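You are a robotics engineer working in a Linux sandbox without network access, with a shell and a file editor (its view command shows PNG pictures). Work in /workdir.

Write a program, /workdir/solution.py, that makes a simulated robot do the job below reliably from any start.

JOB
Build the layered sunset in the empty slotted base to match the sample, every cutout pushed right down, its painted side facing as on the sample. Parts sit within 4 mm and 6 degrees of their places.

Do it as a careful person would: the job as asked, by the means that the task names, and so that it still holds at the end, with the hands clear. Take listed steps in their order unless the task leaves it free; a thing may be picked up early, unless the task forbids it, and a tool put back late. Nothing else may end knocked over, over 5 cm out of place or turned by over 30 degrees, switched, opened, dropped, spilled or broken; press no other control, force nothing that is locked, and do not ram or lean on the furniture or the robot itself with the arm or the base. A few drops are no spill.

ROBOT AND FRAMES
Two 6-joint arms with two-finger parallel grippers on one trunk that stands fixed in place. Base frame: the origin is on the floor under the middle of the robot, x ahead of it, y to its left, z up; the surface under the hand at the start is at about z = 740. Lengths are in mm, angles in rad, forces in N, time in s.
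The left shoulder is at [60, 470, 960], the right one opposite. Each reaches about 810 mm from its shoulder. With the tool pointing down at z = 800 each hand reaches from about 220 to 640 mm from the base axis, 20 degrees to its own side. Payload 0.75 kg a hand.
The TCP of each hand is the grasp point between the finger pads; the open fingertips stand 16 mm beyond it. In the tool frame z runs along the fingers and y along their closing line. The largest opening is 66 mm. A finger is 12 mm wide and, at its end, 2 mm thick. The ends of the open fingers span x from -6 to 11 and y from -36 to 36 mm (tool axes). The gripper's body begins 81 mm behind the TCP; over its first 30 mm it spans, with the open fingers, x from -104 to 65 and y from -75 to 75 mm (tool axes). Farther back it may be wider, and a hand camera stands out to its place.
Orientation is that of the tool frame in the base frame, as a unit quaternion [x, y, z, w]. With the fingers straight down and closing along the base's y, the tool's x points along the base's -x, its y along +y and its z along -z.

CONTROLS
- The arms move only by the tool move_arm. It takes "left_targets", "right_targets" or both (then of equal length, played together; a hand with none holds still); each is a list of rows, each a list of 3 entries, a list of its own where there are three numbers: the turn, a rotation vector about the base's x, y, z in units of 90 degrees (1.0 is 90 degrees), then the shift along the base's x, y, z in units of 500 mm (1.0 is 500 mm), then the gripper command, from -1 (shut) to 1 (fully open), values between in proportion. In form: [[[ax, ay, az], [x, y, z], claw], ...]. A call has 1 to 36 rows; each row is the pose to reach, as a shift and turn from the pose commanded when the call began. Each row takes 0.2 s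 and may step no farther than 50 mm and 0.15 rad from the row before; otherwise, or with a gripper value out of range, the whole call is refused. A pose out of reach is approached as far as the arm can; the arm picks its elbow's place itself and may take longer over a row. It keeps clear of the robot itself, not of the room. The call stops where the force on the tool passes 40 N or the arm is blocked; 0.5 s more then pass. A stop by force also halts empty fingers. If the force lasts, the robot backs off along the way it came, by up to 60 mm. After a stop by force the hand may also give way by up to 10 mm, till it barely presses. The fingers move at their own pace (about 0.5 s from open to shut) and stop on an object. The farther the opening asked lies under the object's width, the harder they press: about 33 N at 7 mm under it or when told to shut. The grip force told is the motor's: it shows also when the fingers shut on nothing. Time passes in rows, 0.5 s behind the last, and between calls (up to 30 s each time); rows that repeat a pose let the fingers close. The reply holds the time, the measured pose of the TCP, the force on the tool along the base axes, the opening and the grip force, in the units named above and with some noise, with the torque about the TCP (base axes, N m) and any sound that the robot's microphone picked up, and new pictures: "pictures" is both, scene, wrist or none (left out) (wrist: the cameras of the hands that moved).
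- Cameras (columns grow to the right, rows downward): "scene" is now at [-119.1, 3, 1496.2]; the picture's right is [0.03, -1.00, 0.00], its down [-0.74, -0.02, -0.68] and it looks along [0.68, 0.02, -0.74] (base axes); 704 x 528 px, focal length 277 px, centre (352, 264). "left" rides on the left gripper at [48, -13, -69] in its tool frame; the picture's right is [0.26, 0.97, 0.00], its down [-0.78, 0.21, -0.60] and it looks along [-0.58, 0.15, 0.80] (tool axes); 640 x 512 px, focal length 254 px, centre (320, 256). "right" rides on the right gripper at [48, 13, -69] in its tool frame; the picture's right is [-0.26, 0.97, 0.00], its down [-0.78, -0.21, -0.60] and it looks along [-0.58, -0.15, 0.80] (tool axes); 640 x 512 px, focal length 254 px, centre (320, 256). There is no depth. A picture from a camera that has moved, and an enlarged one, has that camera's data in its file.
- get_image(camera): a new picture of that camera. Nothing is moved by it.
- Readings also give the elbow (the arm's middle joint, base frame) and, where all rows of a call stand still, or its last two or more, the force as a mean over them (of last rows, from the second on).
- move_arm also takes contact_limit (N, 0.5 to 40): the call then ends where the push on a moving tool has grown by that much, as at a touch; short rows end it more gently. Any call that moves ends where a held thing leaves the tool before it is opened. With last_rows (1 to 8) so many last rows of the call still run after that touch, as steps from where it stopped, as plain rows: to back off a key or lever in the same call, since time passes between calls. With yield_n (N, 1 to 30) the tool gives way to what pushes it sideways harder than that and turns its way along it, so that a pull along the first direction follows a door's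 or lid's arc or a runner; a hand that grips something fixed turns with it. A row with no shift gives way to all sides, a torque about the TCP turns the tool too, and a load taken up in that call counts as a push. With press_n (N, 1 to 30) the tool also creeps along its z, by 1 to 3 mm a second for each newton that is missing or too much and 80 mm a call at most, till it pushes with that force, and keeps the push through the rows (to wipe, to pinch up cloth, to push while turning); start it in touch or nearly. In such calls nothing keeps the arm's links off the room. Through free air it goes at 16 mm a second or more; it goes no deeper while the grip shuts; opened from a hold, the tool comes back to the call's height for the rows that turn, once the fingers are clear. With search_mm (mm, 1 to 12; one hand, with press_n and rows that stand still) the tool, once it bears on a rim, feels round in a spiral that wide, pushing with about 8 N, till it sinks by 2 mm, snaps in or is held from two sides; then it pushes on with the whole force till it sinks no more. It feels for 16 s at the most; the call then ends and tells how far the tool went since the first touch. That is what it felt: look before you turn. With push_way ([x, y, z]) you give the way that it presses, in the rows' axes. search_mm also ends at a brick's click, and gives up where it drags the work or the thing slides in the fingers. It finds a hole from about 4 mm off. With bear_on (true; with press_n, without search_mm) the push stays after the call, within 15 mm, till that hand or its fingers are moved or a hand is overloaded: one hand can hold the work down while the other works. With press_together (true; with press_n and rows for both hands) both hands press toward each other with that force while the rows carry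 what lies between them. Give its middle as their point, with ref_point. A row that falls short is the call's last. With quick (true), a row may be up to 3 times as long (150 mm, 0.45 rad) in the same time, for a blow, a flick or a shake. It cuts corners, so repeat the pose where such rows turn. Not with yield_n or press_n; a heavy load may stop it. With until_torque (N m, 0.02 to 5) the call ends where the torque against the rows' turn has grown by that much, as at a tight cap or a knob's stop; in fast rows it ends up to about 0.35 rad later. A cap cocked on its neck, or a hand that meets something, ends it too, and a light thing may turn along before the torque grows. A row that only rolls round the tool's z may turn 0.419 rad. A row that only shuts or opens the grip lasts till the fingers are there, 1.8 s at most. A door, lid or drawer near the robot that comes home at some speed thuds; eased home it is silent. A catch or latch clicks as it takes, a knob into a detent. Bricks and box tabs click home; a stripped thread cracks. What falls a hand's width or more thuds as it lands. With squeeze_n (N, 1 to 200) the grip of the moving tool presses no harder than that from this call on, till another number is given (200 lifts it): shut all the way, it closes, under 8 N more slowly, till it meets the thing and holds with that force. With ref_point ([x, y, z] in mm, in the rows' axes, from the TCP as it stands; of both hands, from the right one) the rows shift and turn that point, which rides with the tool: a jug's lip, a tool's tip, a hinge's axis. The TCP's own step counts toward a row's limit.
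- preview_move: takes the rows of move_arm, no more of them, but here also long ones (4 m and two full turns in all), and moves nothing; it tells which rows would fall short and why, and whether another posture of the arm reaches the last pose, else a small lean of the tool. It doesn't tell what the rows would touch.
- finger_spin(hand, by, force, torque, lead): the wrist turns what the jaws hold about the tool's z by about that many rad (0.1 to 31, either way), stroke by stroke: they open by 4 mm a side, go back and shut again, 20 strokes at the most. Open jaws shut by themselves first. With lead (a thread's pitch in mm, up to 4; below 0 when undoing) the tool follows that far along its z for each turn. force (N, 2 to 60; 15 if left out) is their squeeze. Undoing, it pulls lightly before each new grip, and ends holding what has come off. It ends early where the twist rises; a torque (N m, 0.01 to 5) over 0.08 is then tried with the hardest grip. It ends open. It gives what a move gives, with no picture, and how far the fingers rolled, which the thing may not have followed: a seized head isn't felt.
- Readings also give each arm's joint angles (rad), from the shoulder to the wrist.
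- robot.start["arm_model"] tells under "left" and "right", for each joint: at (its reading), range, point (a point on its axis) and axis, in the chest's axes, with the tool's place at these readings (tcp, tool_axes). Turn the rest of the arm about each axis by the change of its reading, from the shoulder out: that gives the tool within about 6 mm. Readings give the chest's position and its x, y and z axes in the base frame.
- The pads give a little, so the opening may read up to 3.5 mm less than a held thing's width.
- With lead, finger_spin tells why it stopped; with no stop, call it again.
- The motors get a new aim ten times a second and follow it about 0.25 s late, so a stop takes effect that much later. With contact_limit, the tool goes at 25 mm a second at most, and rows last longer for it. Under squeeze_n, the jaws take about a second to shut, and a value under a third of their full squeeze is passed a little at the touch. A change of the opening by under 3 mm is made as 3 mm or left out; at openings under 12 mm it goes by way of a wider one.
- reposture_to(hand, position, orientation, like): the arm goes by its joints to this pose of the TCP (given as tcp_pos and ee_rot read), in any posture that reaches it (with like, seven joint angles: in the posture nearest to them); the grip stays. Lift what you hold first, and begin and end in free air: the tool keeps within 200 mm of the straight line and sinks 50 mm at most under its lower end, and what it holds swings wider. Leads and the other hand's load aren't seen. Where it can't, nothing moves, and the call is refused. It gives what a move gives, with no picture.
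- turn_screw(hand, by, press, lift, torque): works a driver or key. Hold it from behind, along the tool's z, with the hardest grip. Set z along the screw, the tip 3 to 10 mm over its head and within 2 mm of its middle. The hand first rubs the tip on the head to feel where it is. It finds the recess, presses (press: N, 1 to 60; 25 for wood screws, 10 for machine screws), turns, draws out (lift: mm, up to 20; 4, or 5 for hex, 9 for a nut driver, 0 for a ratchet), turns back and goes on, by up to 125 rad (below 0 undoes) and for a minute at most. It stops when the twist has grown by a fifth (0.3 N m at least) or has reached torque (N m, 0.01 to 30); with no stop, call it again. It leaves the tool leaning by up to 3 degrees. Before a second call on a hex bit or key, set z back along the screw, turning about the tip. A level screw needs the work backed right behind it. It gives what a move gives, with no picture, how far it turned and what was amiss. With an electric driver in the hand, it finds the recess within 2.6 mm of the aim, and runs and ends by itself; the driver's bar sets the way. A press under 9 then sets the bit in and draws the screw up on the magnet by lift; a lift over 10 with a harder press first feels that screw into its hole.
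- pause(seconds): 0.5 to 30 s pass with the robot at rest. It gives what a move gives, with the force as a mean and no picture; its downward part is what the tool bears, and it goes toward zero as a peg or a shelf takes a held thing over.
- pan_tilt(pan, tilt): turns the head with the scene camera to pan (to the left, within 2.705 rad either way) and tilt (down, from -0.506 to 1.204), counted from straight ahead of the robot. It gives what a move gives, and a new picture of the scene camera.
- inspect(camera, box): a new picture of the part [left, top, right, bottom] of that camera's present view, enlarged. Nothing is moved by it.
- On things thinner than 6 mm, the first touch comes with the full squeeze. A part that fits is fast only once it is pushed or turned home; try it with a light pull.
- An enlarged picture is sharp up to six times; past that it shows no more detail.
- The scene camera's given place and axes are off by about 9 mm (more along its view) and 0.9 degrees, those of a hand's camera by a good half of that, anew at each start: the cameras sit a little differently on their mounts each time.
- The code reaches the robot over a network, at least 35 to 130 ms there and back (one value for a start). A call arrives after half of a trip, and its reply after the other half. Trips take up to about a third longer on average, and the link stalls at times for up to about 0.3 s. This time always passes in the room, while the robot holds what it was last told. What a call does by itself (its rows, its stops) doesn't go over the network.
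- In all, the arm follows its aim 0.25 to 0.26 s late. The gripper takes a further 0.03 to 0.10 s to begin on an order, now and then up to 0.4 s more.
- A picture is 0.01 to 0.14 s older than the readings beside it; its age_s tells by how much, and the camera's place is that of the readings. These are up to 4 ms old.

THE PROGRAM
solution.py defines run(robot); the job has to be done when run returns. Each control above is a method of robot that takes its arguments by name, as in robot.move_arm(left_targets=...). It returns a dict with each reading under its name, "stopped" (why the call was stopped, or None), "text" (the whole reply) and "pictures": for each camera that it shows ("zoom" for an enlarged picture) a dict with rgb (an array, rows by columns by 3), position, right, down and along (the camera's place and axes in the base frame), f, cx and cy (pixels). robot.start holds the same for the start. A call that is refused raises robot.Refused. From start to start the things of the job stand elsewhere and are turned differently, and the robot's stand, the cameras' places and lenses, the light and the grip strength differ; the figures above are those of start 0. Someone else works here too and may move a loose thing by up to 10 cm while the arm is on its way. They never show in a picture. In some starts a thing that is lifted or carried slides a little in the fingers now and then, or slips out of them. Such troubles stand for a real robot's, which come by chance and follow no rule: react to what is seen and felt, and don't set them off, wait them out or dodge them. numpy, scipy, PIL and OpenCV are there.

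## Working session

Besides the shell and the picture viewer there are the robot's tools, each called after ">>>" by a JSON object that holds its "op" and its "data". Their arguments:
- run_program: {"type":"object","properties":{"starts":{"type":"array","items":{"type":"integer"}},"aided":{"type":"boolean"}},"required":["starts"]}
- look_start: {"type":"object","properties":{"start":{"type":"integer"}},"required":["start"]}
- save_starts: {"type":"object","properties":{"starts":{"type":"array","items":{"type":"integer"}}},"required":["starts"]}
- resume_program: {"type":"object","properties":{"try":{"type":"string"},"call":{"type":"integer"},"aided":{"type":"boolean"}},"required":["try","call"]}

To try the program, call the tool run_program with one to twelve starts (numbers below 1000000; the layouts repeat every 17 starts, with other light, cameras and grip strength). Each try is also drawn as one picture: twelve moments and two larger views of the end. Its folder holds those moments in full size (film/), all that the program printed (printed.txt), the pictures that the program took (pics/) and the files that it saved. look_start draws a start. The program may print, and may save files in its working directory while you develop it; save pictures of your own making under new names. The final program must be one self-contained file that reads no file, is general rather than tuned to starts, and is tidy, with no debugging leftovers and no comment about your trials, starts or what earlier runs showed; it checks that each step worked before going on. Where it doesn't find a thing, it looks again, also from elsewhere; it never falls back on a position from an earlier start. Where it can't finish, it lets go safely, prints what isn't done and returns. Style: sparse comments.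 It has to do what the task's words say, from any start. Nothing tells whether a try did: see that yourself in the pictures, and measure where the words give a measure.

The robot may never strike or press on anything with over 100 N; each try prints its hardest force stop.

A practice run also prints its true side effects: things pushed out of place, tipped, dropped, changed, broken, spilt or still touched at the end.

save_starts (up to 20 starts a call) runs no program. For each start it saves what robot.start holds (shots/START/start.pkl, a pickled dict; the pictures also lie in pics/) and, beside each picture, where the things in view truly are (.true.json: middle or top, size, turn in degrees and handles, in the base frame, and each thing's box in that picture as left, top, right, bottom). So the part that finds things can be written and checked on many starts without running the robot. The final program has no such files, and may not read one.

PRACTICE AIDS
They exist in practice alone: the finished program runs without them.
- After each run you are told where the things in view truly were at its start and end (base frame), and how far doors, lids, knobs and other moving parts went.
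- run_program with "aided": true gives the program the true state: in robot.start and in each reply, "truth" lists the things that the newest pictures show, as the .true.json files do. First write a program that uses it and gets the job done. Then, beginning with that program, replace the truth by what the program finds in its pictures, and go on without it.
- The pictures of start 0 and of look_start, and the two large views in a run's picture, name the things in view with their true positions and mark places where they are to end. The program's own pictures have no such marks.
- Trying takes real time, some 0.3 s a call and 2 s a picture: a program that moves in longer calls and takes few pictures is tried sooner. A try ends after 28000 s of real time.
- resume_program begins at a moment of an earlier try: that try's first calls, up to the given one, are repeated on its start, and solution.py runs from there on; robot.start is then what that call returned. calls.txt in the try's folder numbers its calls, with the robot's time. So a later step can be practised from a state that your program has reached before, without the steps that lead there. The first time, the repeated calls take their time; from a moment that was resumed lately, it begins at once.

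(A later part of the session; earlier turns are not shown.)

```bash
cd /workdir/dev; cat src/a_geom.py src/b_things.py
```

```text
"""Builds the layered sunset: finds the base and the drying blocks by their shapes, draws the base
within reach of both arms, and sets each cutout into its slot under the eye of the hand camera.

Every thing has its x along its length, y from its painted front to its back, and z up. The origin
is the middle of a board's top, or of the shoulder on which a cutout stands. Lengths are in mm.
"""
import contextlib
import itertools

import cv2
import numpy as np
from numpy.linalg import inv
from scipy.spatial.transform import Rotation

DEG = np.pi / 180
X, Y, UP = np.eye(3)
SAME = np.eye(4)


def rot(v):
    return Rotation.from_rotvec(v).as_matrix()


def turn_of(R):
    return Rotation.from_matrix(R).as_rotvec()


def pose(R=None, t=(0, 0, 0)):
    T = np.eye(4)
    if R is not None:
        T[:3, :3] = R
    T[:3, 3] = t
    return T


def shift(x, y, z):
    return pose(t=(x, y, z))


def about(axis, angle):
    i, j = (axis + 1) % 3, (axis + 2) % 3
    T = np.tile(SAME, np.shape(angle) + (1, 1))
    T[..., i, i] = T[..., j, j] = np.cos(angle)
    T[..., j, i], T[..., i, j] = np.sin(angle), -np.sin(angle)
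    return T


def flat(spot, z=0.0):
    """Pose(s) on a level, from x, y and yaw."""
    spot = np.asarray(spot, float)
    T = about(2, spot[..., 2])
    T[..., :2, 3], T[..., 2, 3] = spot[..., :2], z
    return T


def yaw_of(T):
    return np.arctan2(T[1, 0], T[0, 0])


def wrap(a):
    return (a + np.pi) % (2 * np.pi) - np.pi


def place(T, points):
    return np.asarray(points, float) @ np.swapaxes(T[..., :3, :3], -1, -2) + (
        T[..., None, :3, 3] if T.ndim > 2 else T[:3, 3])


def twist(v):
    """Pose(s) from a shift and a rotation vector."""
    v = np.asarray(v, float)
    T = np.zeros(v.shape[:-1] + (4, 4))
    T[..., :3, :3], T[..., :3, 3], T[..., 3, 3] = rot(v[..., 3:]), v[..., :3], 1
    return T


def untwist(T):
    return np.r_[T[:3, 3], turn_of(T[:3, :3])]


def norm(v):
    return np.linalg.norm(v, axis=-1)


def span(half, step):
    n = int(half / step)
    return np.arange(-n, n + 1) * step


def grid(*axes):
    return np.stack(np.meshgrid(*axes, indexing="ij"), -1).reshape(-1, len(axes)).astype(float)
# ---------------------------------------------------------------- the things

TABLE_Z = 740.0
THICK, TAB_DEPTH, TAPER = 6.0, 14.0, 2.5


class Shape:
    """A solid in a box, with points along its edges and points of known colour."""

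    def __init__(self, low, high):
        self.low, self.high = np.array(low, float), np.array(high, float)
        self.edges = np.zeros((0, 15))
        self.colours = []

    def edge(self, a, b, face1, face2, dark=(0, 0, 0)):
        a, b = np.array(a, float), np.array(b, float)
        n = max(1, round(norm(b - a) / 0.8))
        points = a + (b - a) * ((np.arange(n) + 0.5) / n)[:, None]
        rest = np.tile(np.r_[(b - a) / n, face1, face2, dark], (n, 1))
        self.edges = np.r_[self.edges, np.c_[points, rest]]

    def solid(self, points, grow):
        return np.ones(points.shape[:-1], bool)

    def gap(self, points):
        beyond = np.maximum(self.low - points, points - self.high)
        return norm(beyond.clip(0)) + beyond.max(-1).clip(None, 0)

    def skin(self, step):
        """Points on the box's sides and on its face towards z."""
        points = grid(*(np.linspace(a, b, 2 + int((b - a) / step)) for a, b in zip(self.low, self.high)))
        return points[(points == self.high).any(1) | (points == self.low)[:, :2].any(1)]

    def faces(self):
        """Polygons that together cover the solid from wherever it is seen."""
        corners = grid(*zip(self.low, self.high))
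        return corners[[(1, 3, 7, 5), (0, 1, 3, 2), (4, 5, 7, 6), (0, 1, 5, 4), (2, 3, 7, 6)], :]

    def hides(self, eye, points, grow):
        ray = points - eye
        ray = np.where(abs(ray) < 1e-9, 1e-9, ray)
        a, b = (self.low - grow - eye) / ray, (self.high + grow - eye) / ray
        near, far = np.minimum(a, b).max(1).clip(0), np.maximum(a, b).min(1).clip(None, 1)
        hit = near < far
        t = near[hit, None] + (far - near)[hit, None] * np.linspace(0, 1, 32)
        hit[hit] = self.solid(eye + ray[hit, None] * t[..., None], grow).any(1)
        return hit


class Board(Shape):
    def __init__(self, length, width, height, colour, slots=()):
        x, y = length / 2, width / 2
        super().__init__((-x, -y, -height), (x, y, 0))
        self.top, self.slots = TABLE_Z + height, slots
        for a, b, side in self.sides(0, 0, x, y):
            self.edge(a, b, UP, side)
        for x0, y0, half_x, half_y in slots:
            for a, b, side in self.sides(x0, y0, half_x, half_y):
                self.edge(a, b, UP, UP, -side)
        self.colours = [(*p, 0, colour) for p in grid(np.linspace(8 - x, x - 8, 9), np.linspace(8 - y, y - 8, 5))]

    @staticmethod
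    def sides(x0, y0, x, y):
        c = [(x0 - x, y0 - y, 0), (x0 + x, y0 - y, 0), (x0 + x, y0 + y, 0), (x0 - x, y0 + y, 0)]
        return zip(c, c[1:] + c[:1], (-Y, X, Y, -X))


class Cutout(Shape):
    """body: the outline above the shoulder, from right to left; tabs: (middle, length) of each;
    grips: (x, z) at which to hold it by its faces; pinches: (x, z, turn, width) at which to hold it by its edges."""
    CELL = 0.2

    def __init__(self, body, tabs, colours, grips, pinches=(), lines=()):
        self.tabs, self.grips = tabs, grips
        self.pinches = [*pinches, *((x, -10, 0, length) for x, length in tabs)]
        self.feet = np.array([(x, 0, -TAB_DEPTH) for x, _ in tabs])
        ring = [(x, z, THICK / 2) for x, z in body]
        for x, length in tabs:
            for s in (-1, 1):
                ring += [(x + s * length / 2, 0, THICK / 2), (x + s * length / 2, TAPER - TAB_DEPTH, THICK / 2),
                         (x + s * (length / 2 - 1.5), -TAB_DEPTH, 1.8)][::-s]
        ring = np.array(ring)
        self.outline = ring[:, :2]
        (x0, z0), (x1, z1) = self.outline.min(0), self.outline.max(0)
        super().__init__((x0, -THICK / 2, z0), (x1, THICK / 2, z1))
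        way = np.roll(self.outline, -1, 0) - self.outline
        out = np.c_[way[:, 1], 0 * way[:, 0], -way[:, 0]] / norm(way)[:, None]
        for (xa, za, ya), (xb, zb, yb), side, before in zip(ring, np.roll(ring, -1, 0), out, np.roll(out, 1, 0)):
            for s in (-1, 1):
                self.edge((xa, s * ya, za), (xb, s * yb, zb), s * Y, side)
            if side @ before < np.cos(25 * DEG):
                self.edge((xa, -ya, za), (xa, ya, za), side, before)
        for line in lines:
            for (xa, za), (xb, zb) in zip(line, line[1:]):
                self.edge((xa, -THICK / 2, za), (xb, -THICK / 2, zb), -Y, -Y)
        self.colours = [(x, -THICK / 2, z, colour) for colour, points in colours.items() for x, z in points]
        self.corner = np.array([x0, z0]) - 5
        mask = np.zeros((int((z1 - z0 + 10) / self.CELL), int((x1 - x0 + 10) / self.CELL)), np.uint8)
        cv2.fillPoly(mask, [np.round((self.outline - self.corner) / self.CELL * 16).astype(np.int32)], 1, shift=4)
        self.outside = self.CELL * (cv2.distanceTransform(1 - mask, cv2.DIST_L2, 5)
                                    - cv2.distanceTransform(mask, cv2.DIST_L2, 5))
        self.middle, self.weight = self.inside(400).mean(0), mask.sum() * self.CELL ** 2 * 3.5e-5  # in N

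    def distance(self, x, z):
        rows, cols = self.outside.shape
        return self.outside[np.round((z - self.corner[1]) / self.CELL).astype(int).clip(0, rows - 1),
                            np.round((x - self.corner[0]) / self.CELL).astype(int).clip(0, cols - 1)]

    def solid(self, points, grow):
        return self.distance(points[..., 0], points[..., 2]) < 2 * grow

    def gap(self, points):
        within = points.clip(self.low - 4, self.high + 4)
        inplane = self.distance(within[..., 0], within[..., 2])
        inplane = np.hypot(inplane.clip(0), norm((points - within)[..., ::2]))
        return np.hypot(inplane, (abs(points[..., 1]) - THICK / 2).clip(0))

    def skin(self, step):
        points = self.edges[:, :3]
        return points[::int(step / 0.8)]

    def faces(self):
        return [np.insert(self.outline, 1, y, axis=1) for y in np.linspace(-THICK / 2, THICK / 2, 4)]

    def ring(self, count):
        """The outline as a closed line of so many equal stretches."""
        x, z = np.r_[self.outline, self.outline[:1]].T
        along = np.r_[0, np.cumsum(np.hypot(np.diff(x), np.diff(z)))]
        t = np.linspace(0, along[-1], count + 1)
        return np.c_[np.interp(t, along, x), 0 * t, np.interp(t, along, z)]

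    def inside(self, count):
        points = np.random.default_rng(0).uniform(self.low, self.high, (10 * count, 3))
        return points[self.solid(points, 0)][:count]


def arc(x, z, a, b, start, end, n):
    return [(x + a * np.cos(t), z + b * np.sin(t)) for t in np.linspace(start, end, n + 1) * DEG]


def mirrored(half):
    return half + [(-x, z) for x, z in half[::-1] if abs(x) > 1e-6]


def on_stem(head):
    stem = [(12, 0), (12, 6), (4, 6)]
    return stem + head + [(-x, z) for x, z in stem[::-1]]


CUTOUTS = {
    "wave": Cutout(
        mirrored([(68, 0)] + arc(51, 11, 17, 10, 0, 165, 11) + [(34, 11)] + arc(17, 11, 17, 10, 15, 165, 10) + [(0, 11)]),
        [(-38, 20), (38, 20)], {"blue": [(x, 8) for x in (-55, -35, -15, 15, 35, 55)]},
        [(-17, 8), (17, 8), (-48, 8), (48, 8)], [(x, 10.5, 90, 21) for x in (-56, -17, 17, 56)]),
    "hill": Cutout(
        arc(0, 0, 54, 40, 0, 180, 22), [(-26, 20), (26, 20)], {"green": [(-35, 10), (-15, 20), (0, 8), (15, 20), (35, 10)]},
        [(0, 24), (-20, 20), (20, 20)], [(0, 20, 90, 40)]),
    "short pine": Cutout(
        mirrored([(10.5, 0), (10.5, 5), (4, 5), (4, 7.8), (17, 7.8), (7.4, 19.8), (13.3, 19.8), (5.7, 31.7), (9.35, 31.7),
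                  (0, 52)]),
        [(0, 10)], {"green": [(0, 14), (0, 26)]},
        [(0, 22), (0, 32)], [(0, 7, 0, 34), (0, 20, 0, 26.5), (0, 32, 0, 18.5)]),
    "tall pine": Cutout(
        mirrored([(13.5, 0), (13.5, 5), (4, 5), (4, 11.4), (22, 11.4), (9.6, 28.9), (17.2, 28.9), (7.4, 46.4),
                  (12.1, 46.4), (0, 76)]),
        [(0, 14)], {"green": [(0, 18), (0, 34), (0, 50)]},
        [(0, 36), (0, 50)], [(0, 0, 0, 27), (0, 11.5, 0, 44), (0, 29, 0, 34.5), (0, 47, 0, 24)]),
    "sailboat": Cutout(
        [(16, 0), (16, 16), (17, 16), (25, 27), (1.8, 27), (1.8, 30), (23, 30), (1.8, 69), (1.8, 70), (-1.8, 70),
         (-1.8, 62), (-20, 30), (-1.8, 30), (-1.8, 27), (-25, 27), (-17, 16), (-16, 16), (-16, 0)],
        [(0, 18)], {"blue": [(-8, 8), (8, 8)]},
        [(0, 36), (1, 47)], [(0, 7, 0, 32), (0, 27, 0, 50)]),
    "lighthouse": Cutout(
        mirrored(arc(0, 0, 22, 13, 0, 57.4, 5) + [(8, 62), (6, 62), (6, 70), (11, 70), (0, 81)]),
        [(0, 22)], {"red": [(0, 16), (0, 40)]},
        [(0, 52)], [(0, 0, 0, 44), (0, 23, 0, 22.5), (0, 50, 0, 18.5)]),
    "mountain": Cutout(
        [(118, 0), (118, 22), (115, 22), (72, 64), (46, 38), (30, 52), (6, 30), (-22, 56), (-41, 38.5), (-70, 70),
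         (-115, 22), (-118, 22), (-118, 0)],
        [(-50, 24), (50, 24)], {"purple": [(x, z) for x in (-100, -70, -45, -20, 30, 50, 72, 100) for z in (10, 26)]},
        [(-22, 36), (30, 34), (-66, 44), (68, 40)], [(6, 18, 90, 35.5), (29, 26, 90, 52), (-22, 28, 90, 56)]),
    "sun": Cutout(
        on_stem([(4, 49.5)] + arc(0, 76, 27, 27, -75, 255, 22) + [(-4, 49.5)]),
        [(0, 16)], {"yellow": [(0, 76), (-14, 76), (14, 76), (0, 62), (0, 90)]},
        [(0, 80)], [(0, 3, 0, 24), (0, 36, 0, 8)] + [(0, 76, turn, 54) for turn in (-45, 0, 45)]),
    "cloud": Cutout(
        on_stem(arc(0, 84, 26, 8, -81, 49, 9) + arc(8, 89, 9, 9, 25, 131, 5) + arc(-8, 91, 11, 11, 45, 165, 6)
                + arc(0, 84, 26, 8, 136.5, 261, 9)),
        [(0, 12)], {"red": [(0, 25), (0, 60)]},
        [(0, 81)], [(0, 3, 0, 24), (0, 30, 0, 8), (0, 55, 0, 8), (0, 84, 0, 52), (-13, 89, 90, 25)]),
    "sky": Cutout(
        arc(0, 0, 120, 150, 0, 180, 22), [(-80, 28), (80, 28)],
        {"purple": arc(0, 0, 113, 141, 10, 170, 6), "red": arc(0, 0, 97, 121, 10, 170, 6),
         "orange": arc(0, 0, 76, 97, 10, 170, 6), "yellow": arc(0, 0, 40, 55, 20, 160, 4)},
        [(0, 125), (-40, 115), (40, 115)], lines=[arc(0, 0, a, b, 0, 180, 22) for a, b in ((106, 132), (88, 110), (62, 84))]),
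}
# Where the cutouts stand in the sample, low ones first, and on each of the two drying blocks.
DESIGN = [("wave", 52, -56), ("hill", -66, -28), ("short pine", -46, -56), ("mountain", 0, 0), ("sailboat", 26, -28),
          ("tall pine", -98, -56), ("lighthouse", 92, -28), ("sun", 0, 28), ("cloud", -68, 28), ("cloud", 68, 28),
          ("sky", 0, 56)]
RACKS = [[("sky", 0, 55), ("lighthouse", -95, 0), ("cloud", -10, 0), ("tall pine", 85, 0), ("hill", -55, -55),
          ("short pine", 80, -55)],
         [("mountain", 0, 55), ("sun", -90, 0), ("sailboat", 0, 0), ("cloud", 90, 0), ("wave", 0, -55)]]


def slots_for(layout, play_x, play_y):
    return [(x + middle, y, length / 2 + play_x, THICK / 2 + play_y)
            for kind, x, y in layout for middle, length in CUTOUTS[kind].tabs]


BASE = Board(260, 146, 24, "wood", slots_for(DESIGN, 0.5, 0.28))
BLOCKS = [Board(260, 150, 20, "grey", slots_for(rack, 1.0, 0.7)) for rack in RACKS]
PLINTH = Board(280, 160, 70, "black")
PLINTH.colours = [(x, -80, z, "black") for x in (-125, -105, 105, 125) for z in (-20, -50)]
PLATE = Shape((-300, -700, 700), (173, 700, 819))
TABLE = Shape((0, -900, 600), (1200, 900, TABLE_Z))
```

```bash
cd /workdir/dev; cat src/c_vision.py src/f_belief.py
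```

```text
# ---------------------------------------------------------------- seeing

GAMMA = 1.8


def sample(image, uv):
    return cv2.remap(image, uv[..., 0].astype(np.float32), uv[..., 1].astype(np.float32), cv2.INTER_LINEAR,
                     borderMode=cv2.BORDER_REPLICATE)


def look_up(maps, layer, u, v):
    rows, cols = maps.shape[1:]
    cell = v.clip(0, rows - 1).astype(np.int32) * cols + u.clip(0, cols - 1).astype(np.int32)
    return maps.ravel()[cell + layer * rows * cols]


def tone(light):
    """Edges are weighed in this scale, but placed in that of the light itself, which is what a lens blurs."""
    value = light ** (1 / GAMMA)
    return (np.log(value + 0.3) + value) / 2


def uncovered(eye, points, items, own):
    """Which points no item hides; the first so many items are those that the points lie on."""
    keep = np.ones(len(points), bool)
    for k, (shape, T) in enumerate(items):
        back = inv(T)
        keep[keep] = ~shape.hides(place(back, eye), place(back, points[keep]), -0.15 if k < own else 1.0)
    return keep


class Fit:
    """Of so many edge points shown, count lie on the picture's edges; info is how certain they make the pose T."""

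    def __init__(self, T, shown=0, count=0, info=None, score=0.0):
        self.T, self.shown, self.count, self.info, self.score = T, shown, count, info, score
        self.share = count / max(shown, 1)
        self.evidence = count - 0.4 * shown


class View:
    """A picture. Poses in its methods lead from a model, a list of (shape, pose), to the camera."""

    def __init__(self, picture):
        self.rgb = picture["rgb"].astype(np.float32)
        self.f = float(picture["f"])
        self.centre = np.array([picture["cx"], picture["cy"]], float) - 0.5
        axes = np.array([picture["right"], picture["down"], picture["along"]], float).T
        self.camera = pose(Rotation.from_matrix(axes).as_matrix(), picture["position"])
        self.size = np.array(self.rgb.shape[1::-1])
        self.free = np.ones(self.rgb.shape[:2], np.uint8)
        self.light = cv2.GaussianBlur((self.rgb / (self.rgb.mean() + 5)) ** GAMMA, (0, 0), 0.7)
        self.maps = {}

    def pixel(self, points):
        return points[..., :2] / points[..., 2:].clip(5) * self.f + self.centre

    def open_at(self, uv, border=3):
        inside = ((uv > border) & (uv < self.size - 1 - border)).all(-1)
        u, v = np.moveaxis(np.where(inside[..., None], uv + 0.5, 0).astype(int), -1, 0)
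        return inside & (self.free[v, u] > 0)

    def edges(self, model, T, others=(), step=4.0, border=3):
        """The model's edge points that this view should show, their normals in it, and their darker side."""
        eye = inv(T)[:3, 3]
        e = np.concatenate([(s.edges.reshape(-1, 5, 3) @ M[:3, :3].T) + np.outer([1, 0, 0, 0, 0], M[:3, 3])
                            for s, M in model])
        sight = eye - e[:, 0]
        e = e[((e[:, 2] * sight).sum(1) > 0) | ((e[:, 3] * sight).sum(1) > 0)]
        seen = place(T, e[:, 0])
        uv = self.pixel(seen)
        way = self.pixel(place(T, e[:, 0] + e[:, 1])) - uv
        length = norm(way) * (self.open_at(uv, border) if border > 0 else 1) * (seen[:, 2] > 15)
        keep = np.diff(np.floor(np.cumsum(length) / step), prepend=0) > 0
        keep[keep] = uncovered(eye, e[keep, 0], list(model) + list(others), len(model))
        e, uv, way = e[keep], uv[keep], way[keep]
        normal = np.c_[-way[:, 1], way[:, 0]] / norm(way)[:, None]
        side = ((self.pixel(place(T, e[:, 0] + e[:, 4])) - uv) * normal).sum(1)
        return e[:, 0], normal, np.sign(side.round(6))

    def find_edges(self, uv, normal, dark, reach):
        """Offset of the best edge near each point along its normal, and whether there is one."""
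        s = np.arange(-reach - 1.5, reach + 1.6, 0.5)
        line = uv[:, None] + normal[:, None] * s[:, None]
        beside = np.c_[normal[:, 1], -normal[:, 0]][:, None]
        light = sum(sample(self.light, line + beside * k) for k in (-1.2, 0, 1.2)) / 3
        slope, contrast = (p[:, 2:] - p[:, :-2] for p in (light, tone(light)))
        size = norm(slope) * (slope.sum(2) * dark[:, None] <= 0) * self.open_at(line[:, 1:-1], 1)
        a, b, c, contrast = size[:, :-2], size[:, 1:-1], size[:, 2:], norm(contrast[:, 1:-1])
        peak = (b >= a) & (b > c) & (contrast > 0.02) & (a > 0) & (c > 0)
        at = s[2:-2] + 0.25 * (a - c) / np.minimum(a - 2 * b + c, -1e-9) * peak
        worth = peak * contrast / (contrast + 0.1) * np.exp(-0.7 * (at / reach) ** 2)
        best = np.arange(len(uv)), worth.argmax(1)
        return at[best], worth[best] > 0, contrast[best] / (contrast[best] + 0.06)

    def refine(self, model, T, prior, info, others=(), reaches=(5, 3, 2, 1.5), step=4.0):
        """Lays the model's edges on the picture's. info is the certainty of the prior, in the model's axes."""
        fit = Fit(T)
        for reach in reaches:
            points, normal, dark = self.edges(model, T, others, step)
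            if len(points) < 8:
                return Fit(T)
            uv = self.pixel(place(T, points))
            offset, found, strength = self.find_edges(uv, normal, dark, reach)
            goal = uv + normal * offset[:, None]
            for scale in (0.6, 0.45, 0.33, 0.33):
                seen = place(T, points)
                miss = ((goal - self.pixel(seen)) * normal).sum(1)
                pull = np.c_[normal, -(normal * seen[:, :2]).sum(1) / seen[:, 2]] * self.f / seen[:, 2:] @ T[:3, :3]
                J = np.c_[pull, np.cross(points, pull)]
                weight = found * strength / (1 + (miss / (scale * reach)) ** 2) ** 2 / max(1.0, reach / 1.5) ** 2
                own = J.T @ (J * weight[:, None])
                T = T @ twist(np.linalg.solve(own + info, J.T @ (weight * miss) + info @ untwist(inv(T) @ prior)))
            close = found & (abs(miss) < 0.8)
            fit = Fit(T, len(close), close.sum(), own, (found * strength * np.exp(-(miss / 0.7) ** 2)).mean())
        return fit

    def edge_maps(self, blur):
        """For eight directions, how near each pixel is to an edge with that normal."""
        if blur not in self.maps:
            smooth = cv2.GaussianBlur(tone(self.light), (0, 0), 0.8)
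            gx, gy = (cv2.Sobel(smooth, -1, dx, 1 - dx, scale=0.125) for dx in (1, 0))
            xx, xy, yy = (gx * gx).sum(2), (gx * gy).sum(2), (gy * gy).sum(2)
            size, angle = np.sqrt(xx + yy), np.arctan2(2 * xy, xx - yy)
            size = (size - 0.012).clip(0)
            size *= self.free / (size + 0.04)
            disc = cv2.getStructuringElement(cv2.MORPH_ELLIPSE, (2 * blur - 1,) * 2)
            maps = np.array([cv2.GaussianBlur(cv2.dilate(size * np.cos(angle - k * np.pi / 4).clip(0) ** 2, disc),
                                              (0, 0), 0.7 * blur) for k in range(8)], np.float32)
            maps = (maps - 0.5 * maps.mean(0)) * self.free + 0.12 * (1 - self.free)
            self.maps[blur] = np.pad(maps.astype(np.float32), ((0, 0), (1, 1), (1, 1)), constant_values=0.12)
        return self.maps[blur]

    def project(self, points, poses):
        """Columns and rows of the points in the padded maps, for a thousand of the poses at a time."""
        K = np.array([[self.f, 0, self.centre[0] + 1.5], [0, self.f, self.centre[1] + 1.5], [0, 0, 1]])
        P, points = (K @ poses[:, :3]).astype(np.float32), np.c_[points, np.ones(len(points))].T.astype(np.float32)
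        for k in range(0, len(P), 1000):
            u, v, w = np.moveaxis(P[k:k + 1000] @ points, 1, 0)
            yield u / w.clip(5), v / w.clip(5)

    def rate(self, maps, layer, points, poses):
        """Mean of the padded maps over the points, for each pose."""
        return np.concatenate([look_up(maps, layer, u, v).mean(1) for u, v in self.project(points, poses)])

    def scores(self, model, prior, moves, others=(), blur=3):
        """How well the model's edges match after each of the moves (rows for twist), and where that puts them."""
        points, normal, _ = self.edges(model, prior, others, 3.0)
        if len(points) < 8:
            return np.zeros(len(moves)), np.zeros((len(moves), 1, 2))
        some = slice(None, None, 1 + len(points) // 260)
        layer = np.round(np.arctan2(normal[:, 1], normal[:, 0]) * 8 / np.pi).astype(int) % 8
        poses = prior @ twist(moves)
        return (self.rate(self.edge_maps(blur), layer[some], points[some], poses),
                self.pixel(place(poses, points[::1 + len(points) // 8])))

    def search(self, model, prior, info, moves, others=(), blur=3, tries=4):
        """The best fit from among the prior and the prior after each of the moves."""
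        scores, marks = self.scores(model, prior, moves, others, blur)
        starts = [prior]
        for _ in range(tries):
            best = scores.argmax()
            starts.append(prior @ twist(moves[best]))
            scores[norm(marks - marks[best]).max(1) < 2.5 * blur] = -1
        reaches = (2.2 * blur, 1.5 * blur, 3, 2, 1.5)
        best = max((self.refine(model, T, prior, info, others, reaches, 6.0) for T in starts), key=lambda f: f.score)
        return self.refine(model, best.T, prior, info, others, (2, 1.5))


def refine_jointly(shots, T, prior, info, reaches=(4, 3, 2, 1.5, 1.5)):
    """Refines a pose by several shots: (view, pose from the common frame to its camera, model, others)."""
    for reach in reaches:
        fits = [view.refine(model, back @ T, back @ T, 3 * info, others, (reach,), 3.0)
                for view, back, model, others in shots]
        pull, total = info @ untwist(inv(T) @ prior), info
        for fit, shot in zip(fits, shots):
            if fit.count:
                pull, total = pull + (fit.info + 3 * info) @ untwist(inv(shot[1] @ T) @ fit.T), total + fit.info
        T = T @ twist(np.linalg.solve(total, pull))
    return T, fits


def certainty(*sigmas):
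    return np.diag(np.array(sigmas, float) ** -2)


def stand(layout):
    return [(CUTOUTS[kind], shift(x, y, 0)) for kind, x, y in layout]
# ---------------------------------------------------------------- what is known


class Belief:
    """A Kalman filter over named groups of unknowns. A "where" is a function that makes a pose of them."""

    def __init__(self):
        self.mean, self.cov, self.index = np.zeros(0), np.zeros((0, 0)), {}

    def __getitem__(self, name):
        return self.mean[self.index[name]]

    def set(self, name, value, sigmas):
        if name not in self.index:
            self.index[name] = len(self.mean) + np.arange(len(sigmas))
            self.mean, self.cov = np.pad(self.mean, (0, len(sigmas))), np.pad(self.cov, (0, len(sigmas)))
        i = self.index[name]
        self.cov[i] = self.cov[:, i] = 0
        self.mean[i], self.cov[i, i] = value, np.square(sigmas)

    def state(self):
        return self.mean.copy(), self.cov.copy(), dict(self.index)

    def restore(self, state):
        self.mean, self.cov, self.index = state

    def loosen(self, name, sigmas, keep=1.0):
        i = self.index[name]
        self.mean[i] *= keep
        self.cov[i] *= keep
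        self.cov[:, i] *= keep
        self.cov[i, i] += np.square(sigmas)

    def surprise(self, slope, value, sigmas):
        miss = value - slope @ self.mean
        return miss @ np.linalg.solve(slope @ self.cov @ slope.T + np.diag(np.square(sigmas)), miss)

    def learn(self, slope, value, sigmas):
        """Takes in a measurement that is linear in the unknowns."""
        gain = self.cov @ slope.T @ inv(slope @ self.cov @ slope.T + np.diag(np.square(sigmas)))
        self.mean = self.mean + gain @ (value - slope @ self.mean)
        self.cov = self.cov - gain @ slope @ self.cov
        self.cov = (self.cov + self.cov.T) / 2

    def predict(self, where):
        """The pose, its slope by the unknowns, and its covariance."""
        T, nudged = where(), []
        for i, value in enumerate(self.mean.copy()):
            self.mean[i] += 1e-4
            nudged.append(where())
            self.mean[i] = value
        change = inv(T) @ np.array(nudged)
        slope = np.c_[change[:, :3, 3], turn_of(change[:, :3, :3])].T / 1e-4
        return T, slope, slope @ self.cov @ slope.T + np.diag([0.1] * 3 + [0.0005] * 3) ** 2

    def match(self, view, where, model, others=()):
        """Seeks the model in the view, as far round its expected place as that is in doubt."""
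        T, _, cov = self.predict(where)
        moves = np.random.default_rng(0).normal(size=(30000, 6)) @ np.linalg.cholesky(2 * cov).T
        points = view.edges(model, T, others, 12.0)[0]
        if len(points) < 4:
            return Fit(T)
        doubt = np.median(view.pixel(place(T @ twist(moves[:40]), points)).std(0).max(1))
        count, blur = int(np.clip(12 * doubt ** 3, 300, len(moves))), 2 + (doubt > 8) + (doubt > 14)
        return view.search(model, T, inv(2 * cov), moves[:count], others, blur, 1 + count // 5000)

    def absorb(self, where, fit):
        before = self.mean.copy()
        for _ in range(2):
            T, slope, cov = self.predict(where)
            gain = self.cov @ slope.T @ inv(cov)
            self.mean = before + gain @ (untwist(inv(T) @ fit.T) + slope @ (self.mean - before))
        after = inv(inv(cov) + fit.info * min(1, 100 / fit.count))
        self.cov = self.cov - gain @ (cov - after) @ gain.T
        self.cov = (self.cov + self.cov.T) / 2


class Trouble(Exception):
    """A step did not go as planned."""


class Stand:
    """A board on the table, with what stands in it."""

    def __init__(self, name, board, belief, fixed=()):
        self.name, self.board, self.belief, self.fixed = name, board, belief, list(fixed)
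        self.pieces = []

    def found(self):
        return self.name in self.belief.index

    def spot(self):
        return self.belief[self.name]

    def pose(self):
        return flat(self.spot(), self.board.top)

    def turn_round(self):
        self.belief.mean[self.belief.index[self.name][2]] = wrap(self.spot()[2] + np.pi)

    def model(self, without=()):
        return [(self.board, SAME)] + self.fixed + [(p.shape, p.at) for p in self.pieces if p not in without]

    def items(self, without=()):
        return moved(self.pose(), self.model(without)) if self.found() else []


class Loose(Stand):
    """Takes the place of a board for a piece that lies about, or that the other hand holds out."""

    def begin(self, origin, offset, sigmas):
        self.origin = origin
        self.belief.set(self.name, offset, sigmas)

    def pose(self):
        return self.origin() @ twist(self.spot())

    def model(self, without=()):
        return super().model(without)[1:]


class Piece:
    """A cutout; at is its pose on its stand, or in the tip frame of the hand that has it."""

    def __init__(self, kind, stand, at):
        self.kind, self.shape, self.stand = kind, CUTOUTS[kind], None
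        self.home, self.slot, self.taken = (stand, at), None, None
        self.tried, self.tries = [], 0  # the holds taken on it, and the deliveries begun with the last
        self.loose = Loose(f"{kind} from place {len(stand.pieces) + 1} of {stand.name}", None, stand.belief)
        self.last, self.patience = None, 10  # its pose when it was last lost, and how much more it is sought
        self.put(stand, at)

    def lose(self, last):
        self.last = last
        self.put(None, None)

    def put(self, stand, at):
        if self.stand:
            self.stand.pieces.remove(self)
        self.stand, self.at = stand, at
        if stand:
            stand.pieces.append(self)

    def pose(self):
        return self.stand.pose() @ self.at


class Slot:
    def __init__(self, kind, at):
        self.kind, self.shape, self.at = kind, CUTOUTS[kind], at


def moved(T, model):
    return [(shape, T @ M) for shape, M in model]
```

```bash
cd /workdir/dev; cat src/g_arm.py src/h_survey.py
```

```text
# ---------------------------------------------------------------- moving an arm

SLACK = np.array([4.5, 14, 5, 2.5, 4.5, 7]) / 1000  # how far each joint trails its command, by friction
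SCATTER = np.array([2.5, 4, 5, 5, 6, 6]) / 1000  # how much its resting place varies
STIFFNESS = np.array([150, 265, 227, 30, 37, 20]) * 1000.0  # N mm per rad
SLOP = np.array([0.6, 0.6, 0.6, 0.003, 0.003, 0.003])


class Arm:
    """Poses given to it and told by it are those of the tip frame, with the arm's errors as far as they are known."""

    def __init__(self, robot, name, belief):
        start = robot.start
        self.robot, self.name, self.belief = robot, name, belief
        self.side = 1 if name == "left" else -1
        self.root = pose(np.transpose(start["chest axes"]), start["chest position"]) @ shift(
            *start["arm_model"][name]["point"][1])
        belief.set((name, "root"), 0, [3] * 3 + [0.005] * 3)
        belief.set((name, "joints"), 0, [0.02, 0.015, 0.015, 0.05, 0.03, 0.03])
        belief.set((name, "tool"), 0, [1.5] * 3 + [0.005] * 3)
        belief.set((name, "slop"), 0, SLOP)
        self.mount = None
        self.read(start)
        self.command, self.lean, self.claw = self.tool, np.zeros(6), 1.0
        self.whole = View(start["pictures"][name])
        self.mount = inv(self.tool) @ self.whole.camera
        self.fingers = inv(self.mount) @ TIP  # from the tip frame to the camera
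        self.boxes = body_boxes(self.side)
        self.body = np.concatenate([box.skin(step) for box, step in zip(self.boxes, (9, 9, 9, 20))])
        self.held, self.calibrated = None, False
        self.lead = Belief()  # by how much the joints' commands have to lead them
        self.lead.set("origin", 0, [5] * 3 + [0.015] * 3)
        self.lead.set("sag", 0, [0.02] * 6)
        self.lead.set("slack", SLACK, 0.3 * SLACK)
        self.lead.set("steady", 0, [0.005] * 6)
        self.lead.set("passing", 0, [0.004] * 6)

    def read(self, reply):
        self.reply, self.view = reply, None
        self.tool = pose(Rotation.from_quat(reply[self.name + "_ee_rot"]).as_matrix(), reply[self.name + "_tcp_pos"])
        self.opening = reply[self.name + "_gripper_width"]
        if self.mount is not None and self.name in (reply.get("pictures") or ()):
            self.view = View(reply["pictures"][self.name])
            self.tool[:3, :3] = self.view.camera[:3, :3] @ self.mount[:3, :3].T  # told with more digits
            mask_fingers(self.view, self.fingers, self.opening)
        self.q = joints_for(inv(self.root) @ self.tool)

    def errors(self):
        root, joints, tool, slop = (self.belief[self.name, part] for part in ("root", "joints", "tool", "slop"))
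        return self.root @ twist(root), joints, TIP @ twist(tool + slop)

    def tip(self, q=None):
        root, joints, tool = self.errors()
        return root @ frames((self.q if q is None else q) + joints)[-1] @ tool

    def joints(self, tips):
        root, joints, tool = self.errors()
        return joints_for(inv(root) @ tips @ inv(tool)) - joints

    def camera(self):
        return self.tip() @ inv(self.fingers)

    def stretch(self, tips):
        """Distance of the wrist from the shoulder."""
        return norm(tips[..., :3, 3] - (HAND + TIP[2, 3]) * tips[..., :3, 2] - self.root[:3, 3])

    def sweep(self, a, b, step):
        """Joint angles from a to b, so that no part of the hand goes much farther than step at once."""
        A, B = frames(a)[-1], frames(b)[-1]
        way = max(norm(B[:3, 3] - A[:3, 3]), 330 * abs(b - a).max(), 330 * norm(turn_of(A[:3, :3].T @ B[:3, :3])))
        return np.linspace(a, b, 2 + int(way / step))[1:]

    def line(self, goal, step, start=None):
        start = self.tip() if start is None else start
        way = untwist(inv(start) @ goal)
        count = 1 + int(max(norm(way[:3]), 150 * norm(way[3:])) / step)
        return self.joints(start @ twist(way * np.linspace(0, 1, count + 1)[1:, None]))

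    def lead_slope(self, q):
        T = frames(q)[-1]
        J = jacobian(q, T[:3, 3])
        origin = inv(J)
        origin[:, 3:] = origin[:, 3:] @ T[:3, :3]
        return np.c_[origin, np.diag(J[2] / 400), np.diag(self.lean), np.eye(6), np.eye(6)]

    def aims(self, path, forces):
        """The joint commands that lead through the path while the tip pushes with the forces."""
        q, aims, self.lean = self.q, [], np.zeros(6)
        for goal, force in zip(path, np.broadcast_to(forces, (len(path), 3))):
            going = abs(goal - q) > 0.0012
            self.lean, q = np.where(going, np.sign(goal - q), self.lean), np.where(going, goal, q)
            bend = jacobian(q, (frames(q)[-1] @ TIP)[:3, 3])[:3].T @ force / STIFFNESS
            aims.append(q + (self.lead_slope(q) @ self.lead.mean).clip(-0.12, 0.12) + bend)
        return np.array(aims + aims[-1:])

    def age(self, start):
        """What was learnt of the small errors at the start posture holds less at this one."""
        keep = np.exp(-abs(self.q - start).max() / 0.25)
        fresh = np.sqrt(max(1 - keep ** 2, 0.1))
        self.belief.loosen((self.name, "slop"), SLOP * fresh, keep)
        self.lead.loosen("passing", [0.004 * fresh] * 6, keep)

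    def set_opening(self, opening):
        if opening is not None:
            self.claw = float(np.clip(opening / 33 - 1, -1, 1))

    def send(self, aims, look):
        """Commands the tool poses one after the other, in rows and calls of the allowed size."""
        poses = [self.command]
        for aim in aims:
            way = untwist(inv(poses[-1]) @ aim)
            count = 1 + int(max(norm(way[:3]) / 48, norm(way[3:]) / 0.145))
            poses += list(poses[-1] @ twist(np.linspace(0 * way, way, count + 1)[1:]))
        for k in range(1, len(poses), 36):
            start, batch = self.q, poses[k:k + 36]
            rows = [[(turn_of(T[:3, :3] @ self.command[:3, :3].T) * 2 / np.pi).tolist(),
                     ((T - self.command)[:3, 3] / 500).tolist(), self.claw] for T in batch]
            self.read(self.robot.move_arm(**{self.name + "_targets": rows},
                                          pictures="wrist" if look and k + 36 >= len(poses) else "none"))
            self.age(start)
            self.command, stopped = batch[-1], self.reply["stopped"]
            if stopped:
                self.command, self.lean = self.tool, np.zeros(6)
                self.lead.set("origin", 0, [5] * 3 + [0.015] * 3)
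            if self.held and self.opening < 2.5:
                piece, self.held = self.held, None
                piece.lose(self.tip() @ piece.at)
                raise Trouble(f"the {piece.kind} has slipped from the fingers")
            if stopped:
                raise Trouble(f"a move was stopped: {stopped}")

    def follow(self, path, opening=None, look=False, force=None):
        """Goes through the joint angles; a force is given where the tip may touch something."""
        if not in_range(np.array(path), 0.06).all():
            raise Trouble(f"the {self.name} arm does not reach there")
        self.set_opening(opening)
        aims = self.aims(path, 0 if force is None else force)
        self.send(self.root @ frames(aims)[-1], look)
        if force is None and abs(self.q - path[-1]).max() < 0.12:
            lesson = self.lead_slope(self.q), aims[-1] - self.q, SCATTER + SLACK * (self.lean == 0)
            if self.lead.surprise(*lesson) > 25:
                log("    SURPRISE", self.lead.surprise(*lesson))
                self.lead.loosen("origin", [6] * 3 + [0.02] * 3)
            self.lead.learn(*lesson)

    def go(self, goal, step=15, **options):
        self.follow(self.line(goal, step), **options)

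    def stay(self, opening=None, look=False, rows=1):
        self.set_opening(opening)
        self.send([self.command] * rows, look)

    def back_off(self):
        """Lifts the hand a little, and towards the middle of the arm's reach."""
        tip = self.tip()
        inward = (self.root[:3, 3] - tip[:3, 3]) * [1, 1, 0] * (self.stretch(tip) - 450) / 4000
        self.send([shift(*(inward + 30 * UP)) @ self.command], False)

    def draw_back(self, far):
        self.go(self.tip() @ shift(0, 0, -far), 8, force=0)

    def take(self, piece, at):
        piece.put(None, at)
        self.held, piece.taken, piece.tries = piece, at, 0

    def items(self):
        tip = self.tip()
        return [(box, tip) for box in self.boxes + finger_boxes(self.opening)]

    def skin(self, opening):
        held = [place(self.held.at, self.held.shape.skin(8))] if self.held else []
        return np.concatenate([self.body, finger_skin(opening)] + held)

    def room(self, q, skin, items):
        """Clearance of hand and forearm from each item at each row of joint angles; nil if those are out of range."""
        forearm = self.root @ frames(q)[2]
        least = clearance(np.outer(np.arange(0, -300, -25), UP), forearm, items, 55.0) - 30
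        return np.minimum(least, clearance(skin, self.tip(q), items)) * in_range(q)
# ---------------------------------------------------------------- finding things by colour

# Log brightness, red less green, and blue less green, against the white table.
TINTS = {"white": (0, 0, 0), "grey": (-0.48, -0.02, 0.04), "wood": (-0.68, 0.23, -0.16), "black": (-1.77, 0.03, 0),
         "blue": (-1.55, -0.4, 0.3), "green": (-1.65, -0.5, -0.58), "orange": (-1.2, 0.57, -1.05),
         "purple": (-1.6, 0.4, 0.62), "red": (-1.14, 1.0, 0.4), "yellow": (-0.91, 0.16, -1.15)}


BARE = (0.13, -0.36)  # the last two of these for the back of a cutout
CELL = 5
CELLS = grid(np.arange(0, 1200, CELL), span(900, CELL), [TABLE_Z]).reshape(1200 // CELL, -1, 3)
MIDDLE = (abs(CELLS[..., 0] - 480) < 200) & (abs(CELLS[..., 1]) < 450)


def tints(view, back):
    """The tint of each pixel; back leads from the room to the camera."""
    uv = view.pixel(place(back, CELLS[MIDDLE]))
    pixels = sample(view.rgb, uv[None, view.open_at(uv)])[0] if view.open_at(uv).sum() > 100 else view.rgb[view.free > 0]
    white = np.median(pixels[pixels.sum(1) >= np.percentile(pixels.sum(1), 60)], 0)
    r, g, b = np.moveaxis(np.log((cv2.GaussianBlur(view.rgb, (0, 0), 0.8) + 8) / (white + 8)), 2, 0)
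    return np.dstack([(r + g + b) / 3, r - g, b - g])


def tint_maps(view, back):
    """How much each pixel looks like each of the tints."""
    seen, maps = tints(view, back), []
    for light, *colour in TINTS.values():
        off = (norm(seen[..., 1:] - np.float32(colour)) / (0.07 + 0.25 * norm(colour))) ** 2
        off += ((seen[..., 0] - light) / (0.2 if light > -0.5 else 0.35)) ** 2
        maps.append(np.pad(cv2.GaussianBlur(np.exp(-off / 2), (0, 0), 1.2), 1))
    return np.array(maps, np.float32)


def likely_places(view, back, maps, stand, others):
    """The places (x, y, yaw) off the other stands at which the stand's colours match best."""
    board = stand.board
    probes = [(*place(M, c[:3]), c[3]) for shape, M in stand.model() for c in shape.colours
              if shape is board or shape is not BASE]
    for a, b, _ in board.sides(0, 0, board.high[0] + 14, board.high[1] + 14):
        probes += [(*p[:2], TABLE_Z - board.top, "white") for p in np.linspace(a, b, 5, endpoint=False)]
    points, layer = np.array([p[:3] for p in probes]), np.array([list(TINTS).index(p[3]) for p in probes])
    places = grid(np.arange(220, 920, 14), span(640, 14), np.arange(-180, 180, 7.5) * DEG)
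    if stand.found():
        places = places[(norm(places[:, :2] - stand.spot()[:2]) < 250) & (abs(wrap(places[:, 2] - stand.spot()[2])) < 1.2)]
    for other in others:
        places = places[apart(board, places, other) > -30]
    scores, best = view.rate(maps, layer, points, back @ flat(places, board.top)), []
    for _ in range(4):
        best.append(places[scores.argmax()])
        scores[(norm(places[:, :2] - best[-1][:2]) < 35) & (abs(wrap(places[:, 2] - best[-1][2])) < 20 * DEG)] = -1
    return best


def table_top(view, back, maps):
    """Which of the cells are on the part of the table that the view shows."""
    white = (sample(maps[0], view.pixel(place(back, CELLS)) + 1) > 0.25).astype(np.uint8)
    parts = cv2.connectedComponents(cv2.morphologyEx(white, cv2.MORPH_OPEN, np.ones((5, 5))))[1]
    main = (np.isin(parts, 1 + np.flatnonzero(np.bincount(parts[MIDDLE])[1:] > 100)) | MIDDLE & (CELLS[..., 0] > 400)).astype(np.uint8)
    return cv2.fillConvexPoly(main, cv2.convexHull(cv2.findNonZero(main)), 1)


# ---------------------------------------------------------------- finding a cutout that has fallen


def cover(view, back, items):
    """The pixels in or beside any of the items."""
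    mask = np.zeros_like(view.free)
    for face in (place(back @ T, face) for shape, T in items for face in shape.faces()):
        if face[:, 2].min() > 20:
            cv2.fillPoly(mask, [view.pixel(face).round().astype(np.int32)], 1)
    return cv2.dilate(mask, np.ones((7, 7), np.uint8)) > 0


class Clues:
    """What a view shows on the table besides the known items."""

    def __init__(self, view, back, table, items):
        self.view, self.back, self.items, self.tints = view, back, items, tints(view, back)
        columns, rows = np.meshgrid(*(np.arange(n) - c for n, c in zip(view.size, view.centre)))
        eye, rays = inv(back)[:3, 3], np.dstack([columns, rows, 0 * rows + view.f]) @ back[:3, :3]
        cells = (eye + rays * (TABLE_Z - eye[2]) / rays[..., 2:].clip(None, -1) - CELLS[0, 0]) / CELL
        known = cover(view, back, [item for item in items if item[0] is PLINTH or isinstance(item[0], Cutout)])
        self.free = np.pad(sample(cv2.erode(table, np.ones((5, 5))), cells[..., 1::-1]) * view.free * ~known, 1)
        colour = norm(self.tints[..., 1:])
        not_wood = norm(self.tints[..., 1:] - TINTS["wood"][1:]) + 0.5 * (self.tints[..., 0] + 0.5).clip(0)
        on_base = cover(view, back, [item for item in items if item[0] is BASE])
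        colour = np.interp(np.where(on_base, np.minimum(colour, not_wood), colour), (0.12, 0.26), (-0.3, 1))
        self.coloured = (np.pad(colour, 1) * self.free).astype(np.float32)[None]

    def colour(self, points, poses):
        """How much colour there is at a cutout's points, at each pose."""
        seen = self.back @ poses
        facing = abs((seen[:, :3, 1] * seen[:, :3, 3]).sum(1)) / norm(seen[:, :3, 3])
        return self.view.rate(self.coloured, 0, points, seen) * (facing + 0.25)

    def edges(self, ring, poses, blur):
        """How well the ring lies on edges, at each pose."""
        scale, scores = self.view.f / norm(place(self.back, poses[:, :3, 3].mean(0))), []
        maps = (self.view.edge_maps(int(np.clip(blur * scale, 2, 8))) - 0.12) * self.free
        for u, v in self.view.project(ring, self.back @ poses):
            du, dv = np.diff(u), np.diff(v)
            layer = np.round(np.arctan2(du, -dv) * 8 / np.pi).astype(np.int32) % 8
            scores.append((look_up(maps, layer, u[:, 1:] - du / 2, v[:, 1:] - dv / 2) * np.hypot(du, dv)).sum(1))
        return np.concatenate(scores) / scale / norm(np.diff(ring, axis=0)).sum()

    def paint(self, shape, T):
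        """Above nil if the face that is in view at that pose is painted or bare as it should be."""
        eye, total = inv(self.back @ T)[:3, 3], 0.0
        for x, y, z, colour in shape.colours:
            point = place(T, [(x, np.copysign(y, eye[1]), z)])
            uv = self.view.pixel(place(self.back, point))
            if self.view.open_at(uv)[0] and uncovered(place(T, eye), point, self.items, 0)[0]:
                tint = sample(self.tints, uv[None])[0, 0, 1:]
                total += np.clip(norm(tint - TINTS[colour][1:]) - norm(tint - BARE), -0.5, 0.5) * eye[1] / norm(eye)
        return total


def likely_poses(shape, clues, point, radius, rng):
    """Poses of its middle in which a cutout may have come to rest within about the radius of the point."""
    n, middle, size = 200000, (shape.low + shape.high) / 2, norm(shape.high - shape.low) / 2
    inside, ring = shape.inside(250) - middle, shape.ring(100) - middle

    def resting(poses):
        return TABLE_Z + 2 - (poses[:, 2, :3] @ ring[::3].T).min(1)

    def best(keep):
        """The best poses, but not too many at any one place."""
        order = np.argsort(-scores)[:10 * keep]
        cell = poses[order, :2, 3] // 40 @ [1, 100]
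        rank = sum((cell == c) * np.cumsum(cell == c) for c in np.unique(cell))
        return poses[order[np.argsort(rank > keep / 3, kind="stable")[:keep]]]

    tilts = rng.uniform(0, np.pi / 4, n) * rng.integers(0, 3, n) + rng.choice([-np.pi / 2, np.pi / 2], n)
    poses = about(2, rng.uniform(0, 2 * np.pi, n)) @ about(0, tilts) @ about(1, rng.uniform(0, 2 * np.pi, n))
    poses[:, :3, 3] = np.c_[point[:2] + rng.normal(size=(n, 2)) * radius / 2, resting(poses) + rng.choice([0, 22], n)]
    scores = sum(c.colour(inside[:50], poses) for c in clues)
    for keep, step in ((2000, size / 4), (1000, size / 6), (500, size / 9), (250, size / 14), (120, 3), (60, 2), (30, 2)):
        poses = best(keep)
        for _ in range(3):
            moves = rng.normal(size=(keep, 20, 6)) * np.repeat([1, 1.5 / size], 3) * np.linspace(0, step, 20)[:, None]
            near = np.repeat(poses, 20, 0) @ twist(moves.reshape(-1, 6))
            near[:, 2, 3] = near[:, 2, 3].clip(resting(near) - 2, resting(near) + 45)
            scores = sum(c.colour(inside[:80], near) if keep > 500 else c.colour(inside, near) + 2 * c.edges(ring, near, step)
                         for c in clues).reshape(keep, 20)
            poses, scores = near[np.arange(keep) * 20 + scores.argmax(1)], scores.max(1)
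    return best(12)


def seek(shape, clues, point, radius, guesses):
    """The pose of a fallen cutout, if the clues leave no doubt of it and of which side is painted."""
    rng, centre, model = np.random.default_rng(len(clues)), shift(*(shape.low + shape.high) / 2), [(shape, SAME)]
    model, sigmas = moved(inv(centre), model), np.repeat([4, 0.1], 3)

    def refine(T):
        shots = [(c.view, c.back, model, moved(inv(T), c.items)) for c in clues]
        T, fits = refine_jointly(shots, T, T, certainty(*sigmas), (6, 4, 3, 2, 1.5, 1.5))
        return sum(f.count * (f.share - 0.3) for f in fits), T, fits

    def nearby(T):
        moves = rng.normal(size=(20000, 6)) * sigmas * rng.uniform(0.3, 1.8, (20000, 1))
        scores = sum(c.view.scores(model, c.back @ T, moves, moved(inv(T), c.items))[0] for c in clues)
        return [T, *(T @ twist(moves[np.argsort(-scores)[:3]]))]

    poses = [*likely_poses(shape, clues, point, radius, rng), *(T @ centre for T in guesses)]
    for keep in (3, 1, 0):
        found = sorted(map(refine, poses), key=lambda f: -f[0])
        poses = [near for _, T, _ in found[:keep] for near in nearby(T)]
    _, T, fits = found[0]
    paint = sum(c.paint(shape, T @ inv(centre)) for c in clues)
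    if paint < 0:
        _, T, fits = refine(T @ about(2, np.pi))
    log("  SEEK paint %.1f" % paint, ["%.2f/%d" % (f.share, f.count) for f in fits], T[:3, 3])
    if abs(paint) > 0.3 and sum(f.share > 0.65 and f.count > 40 for f in fits) >= 2:
        return T @ inv(centre)
```

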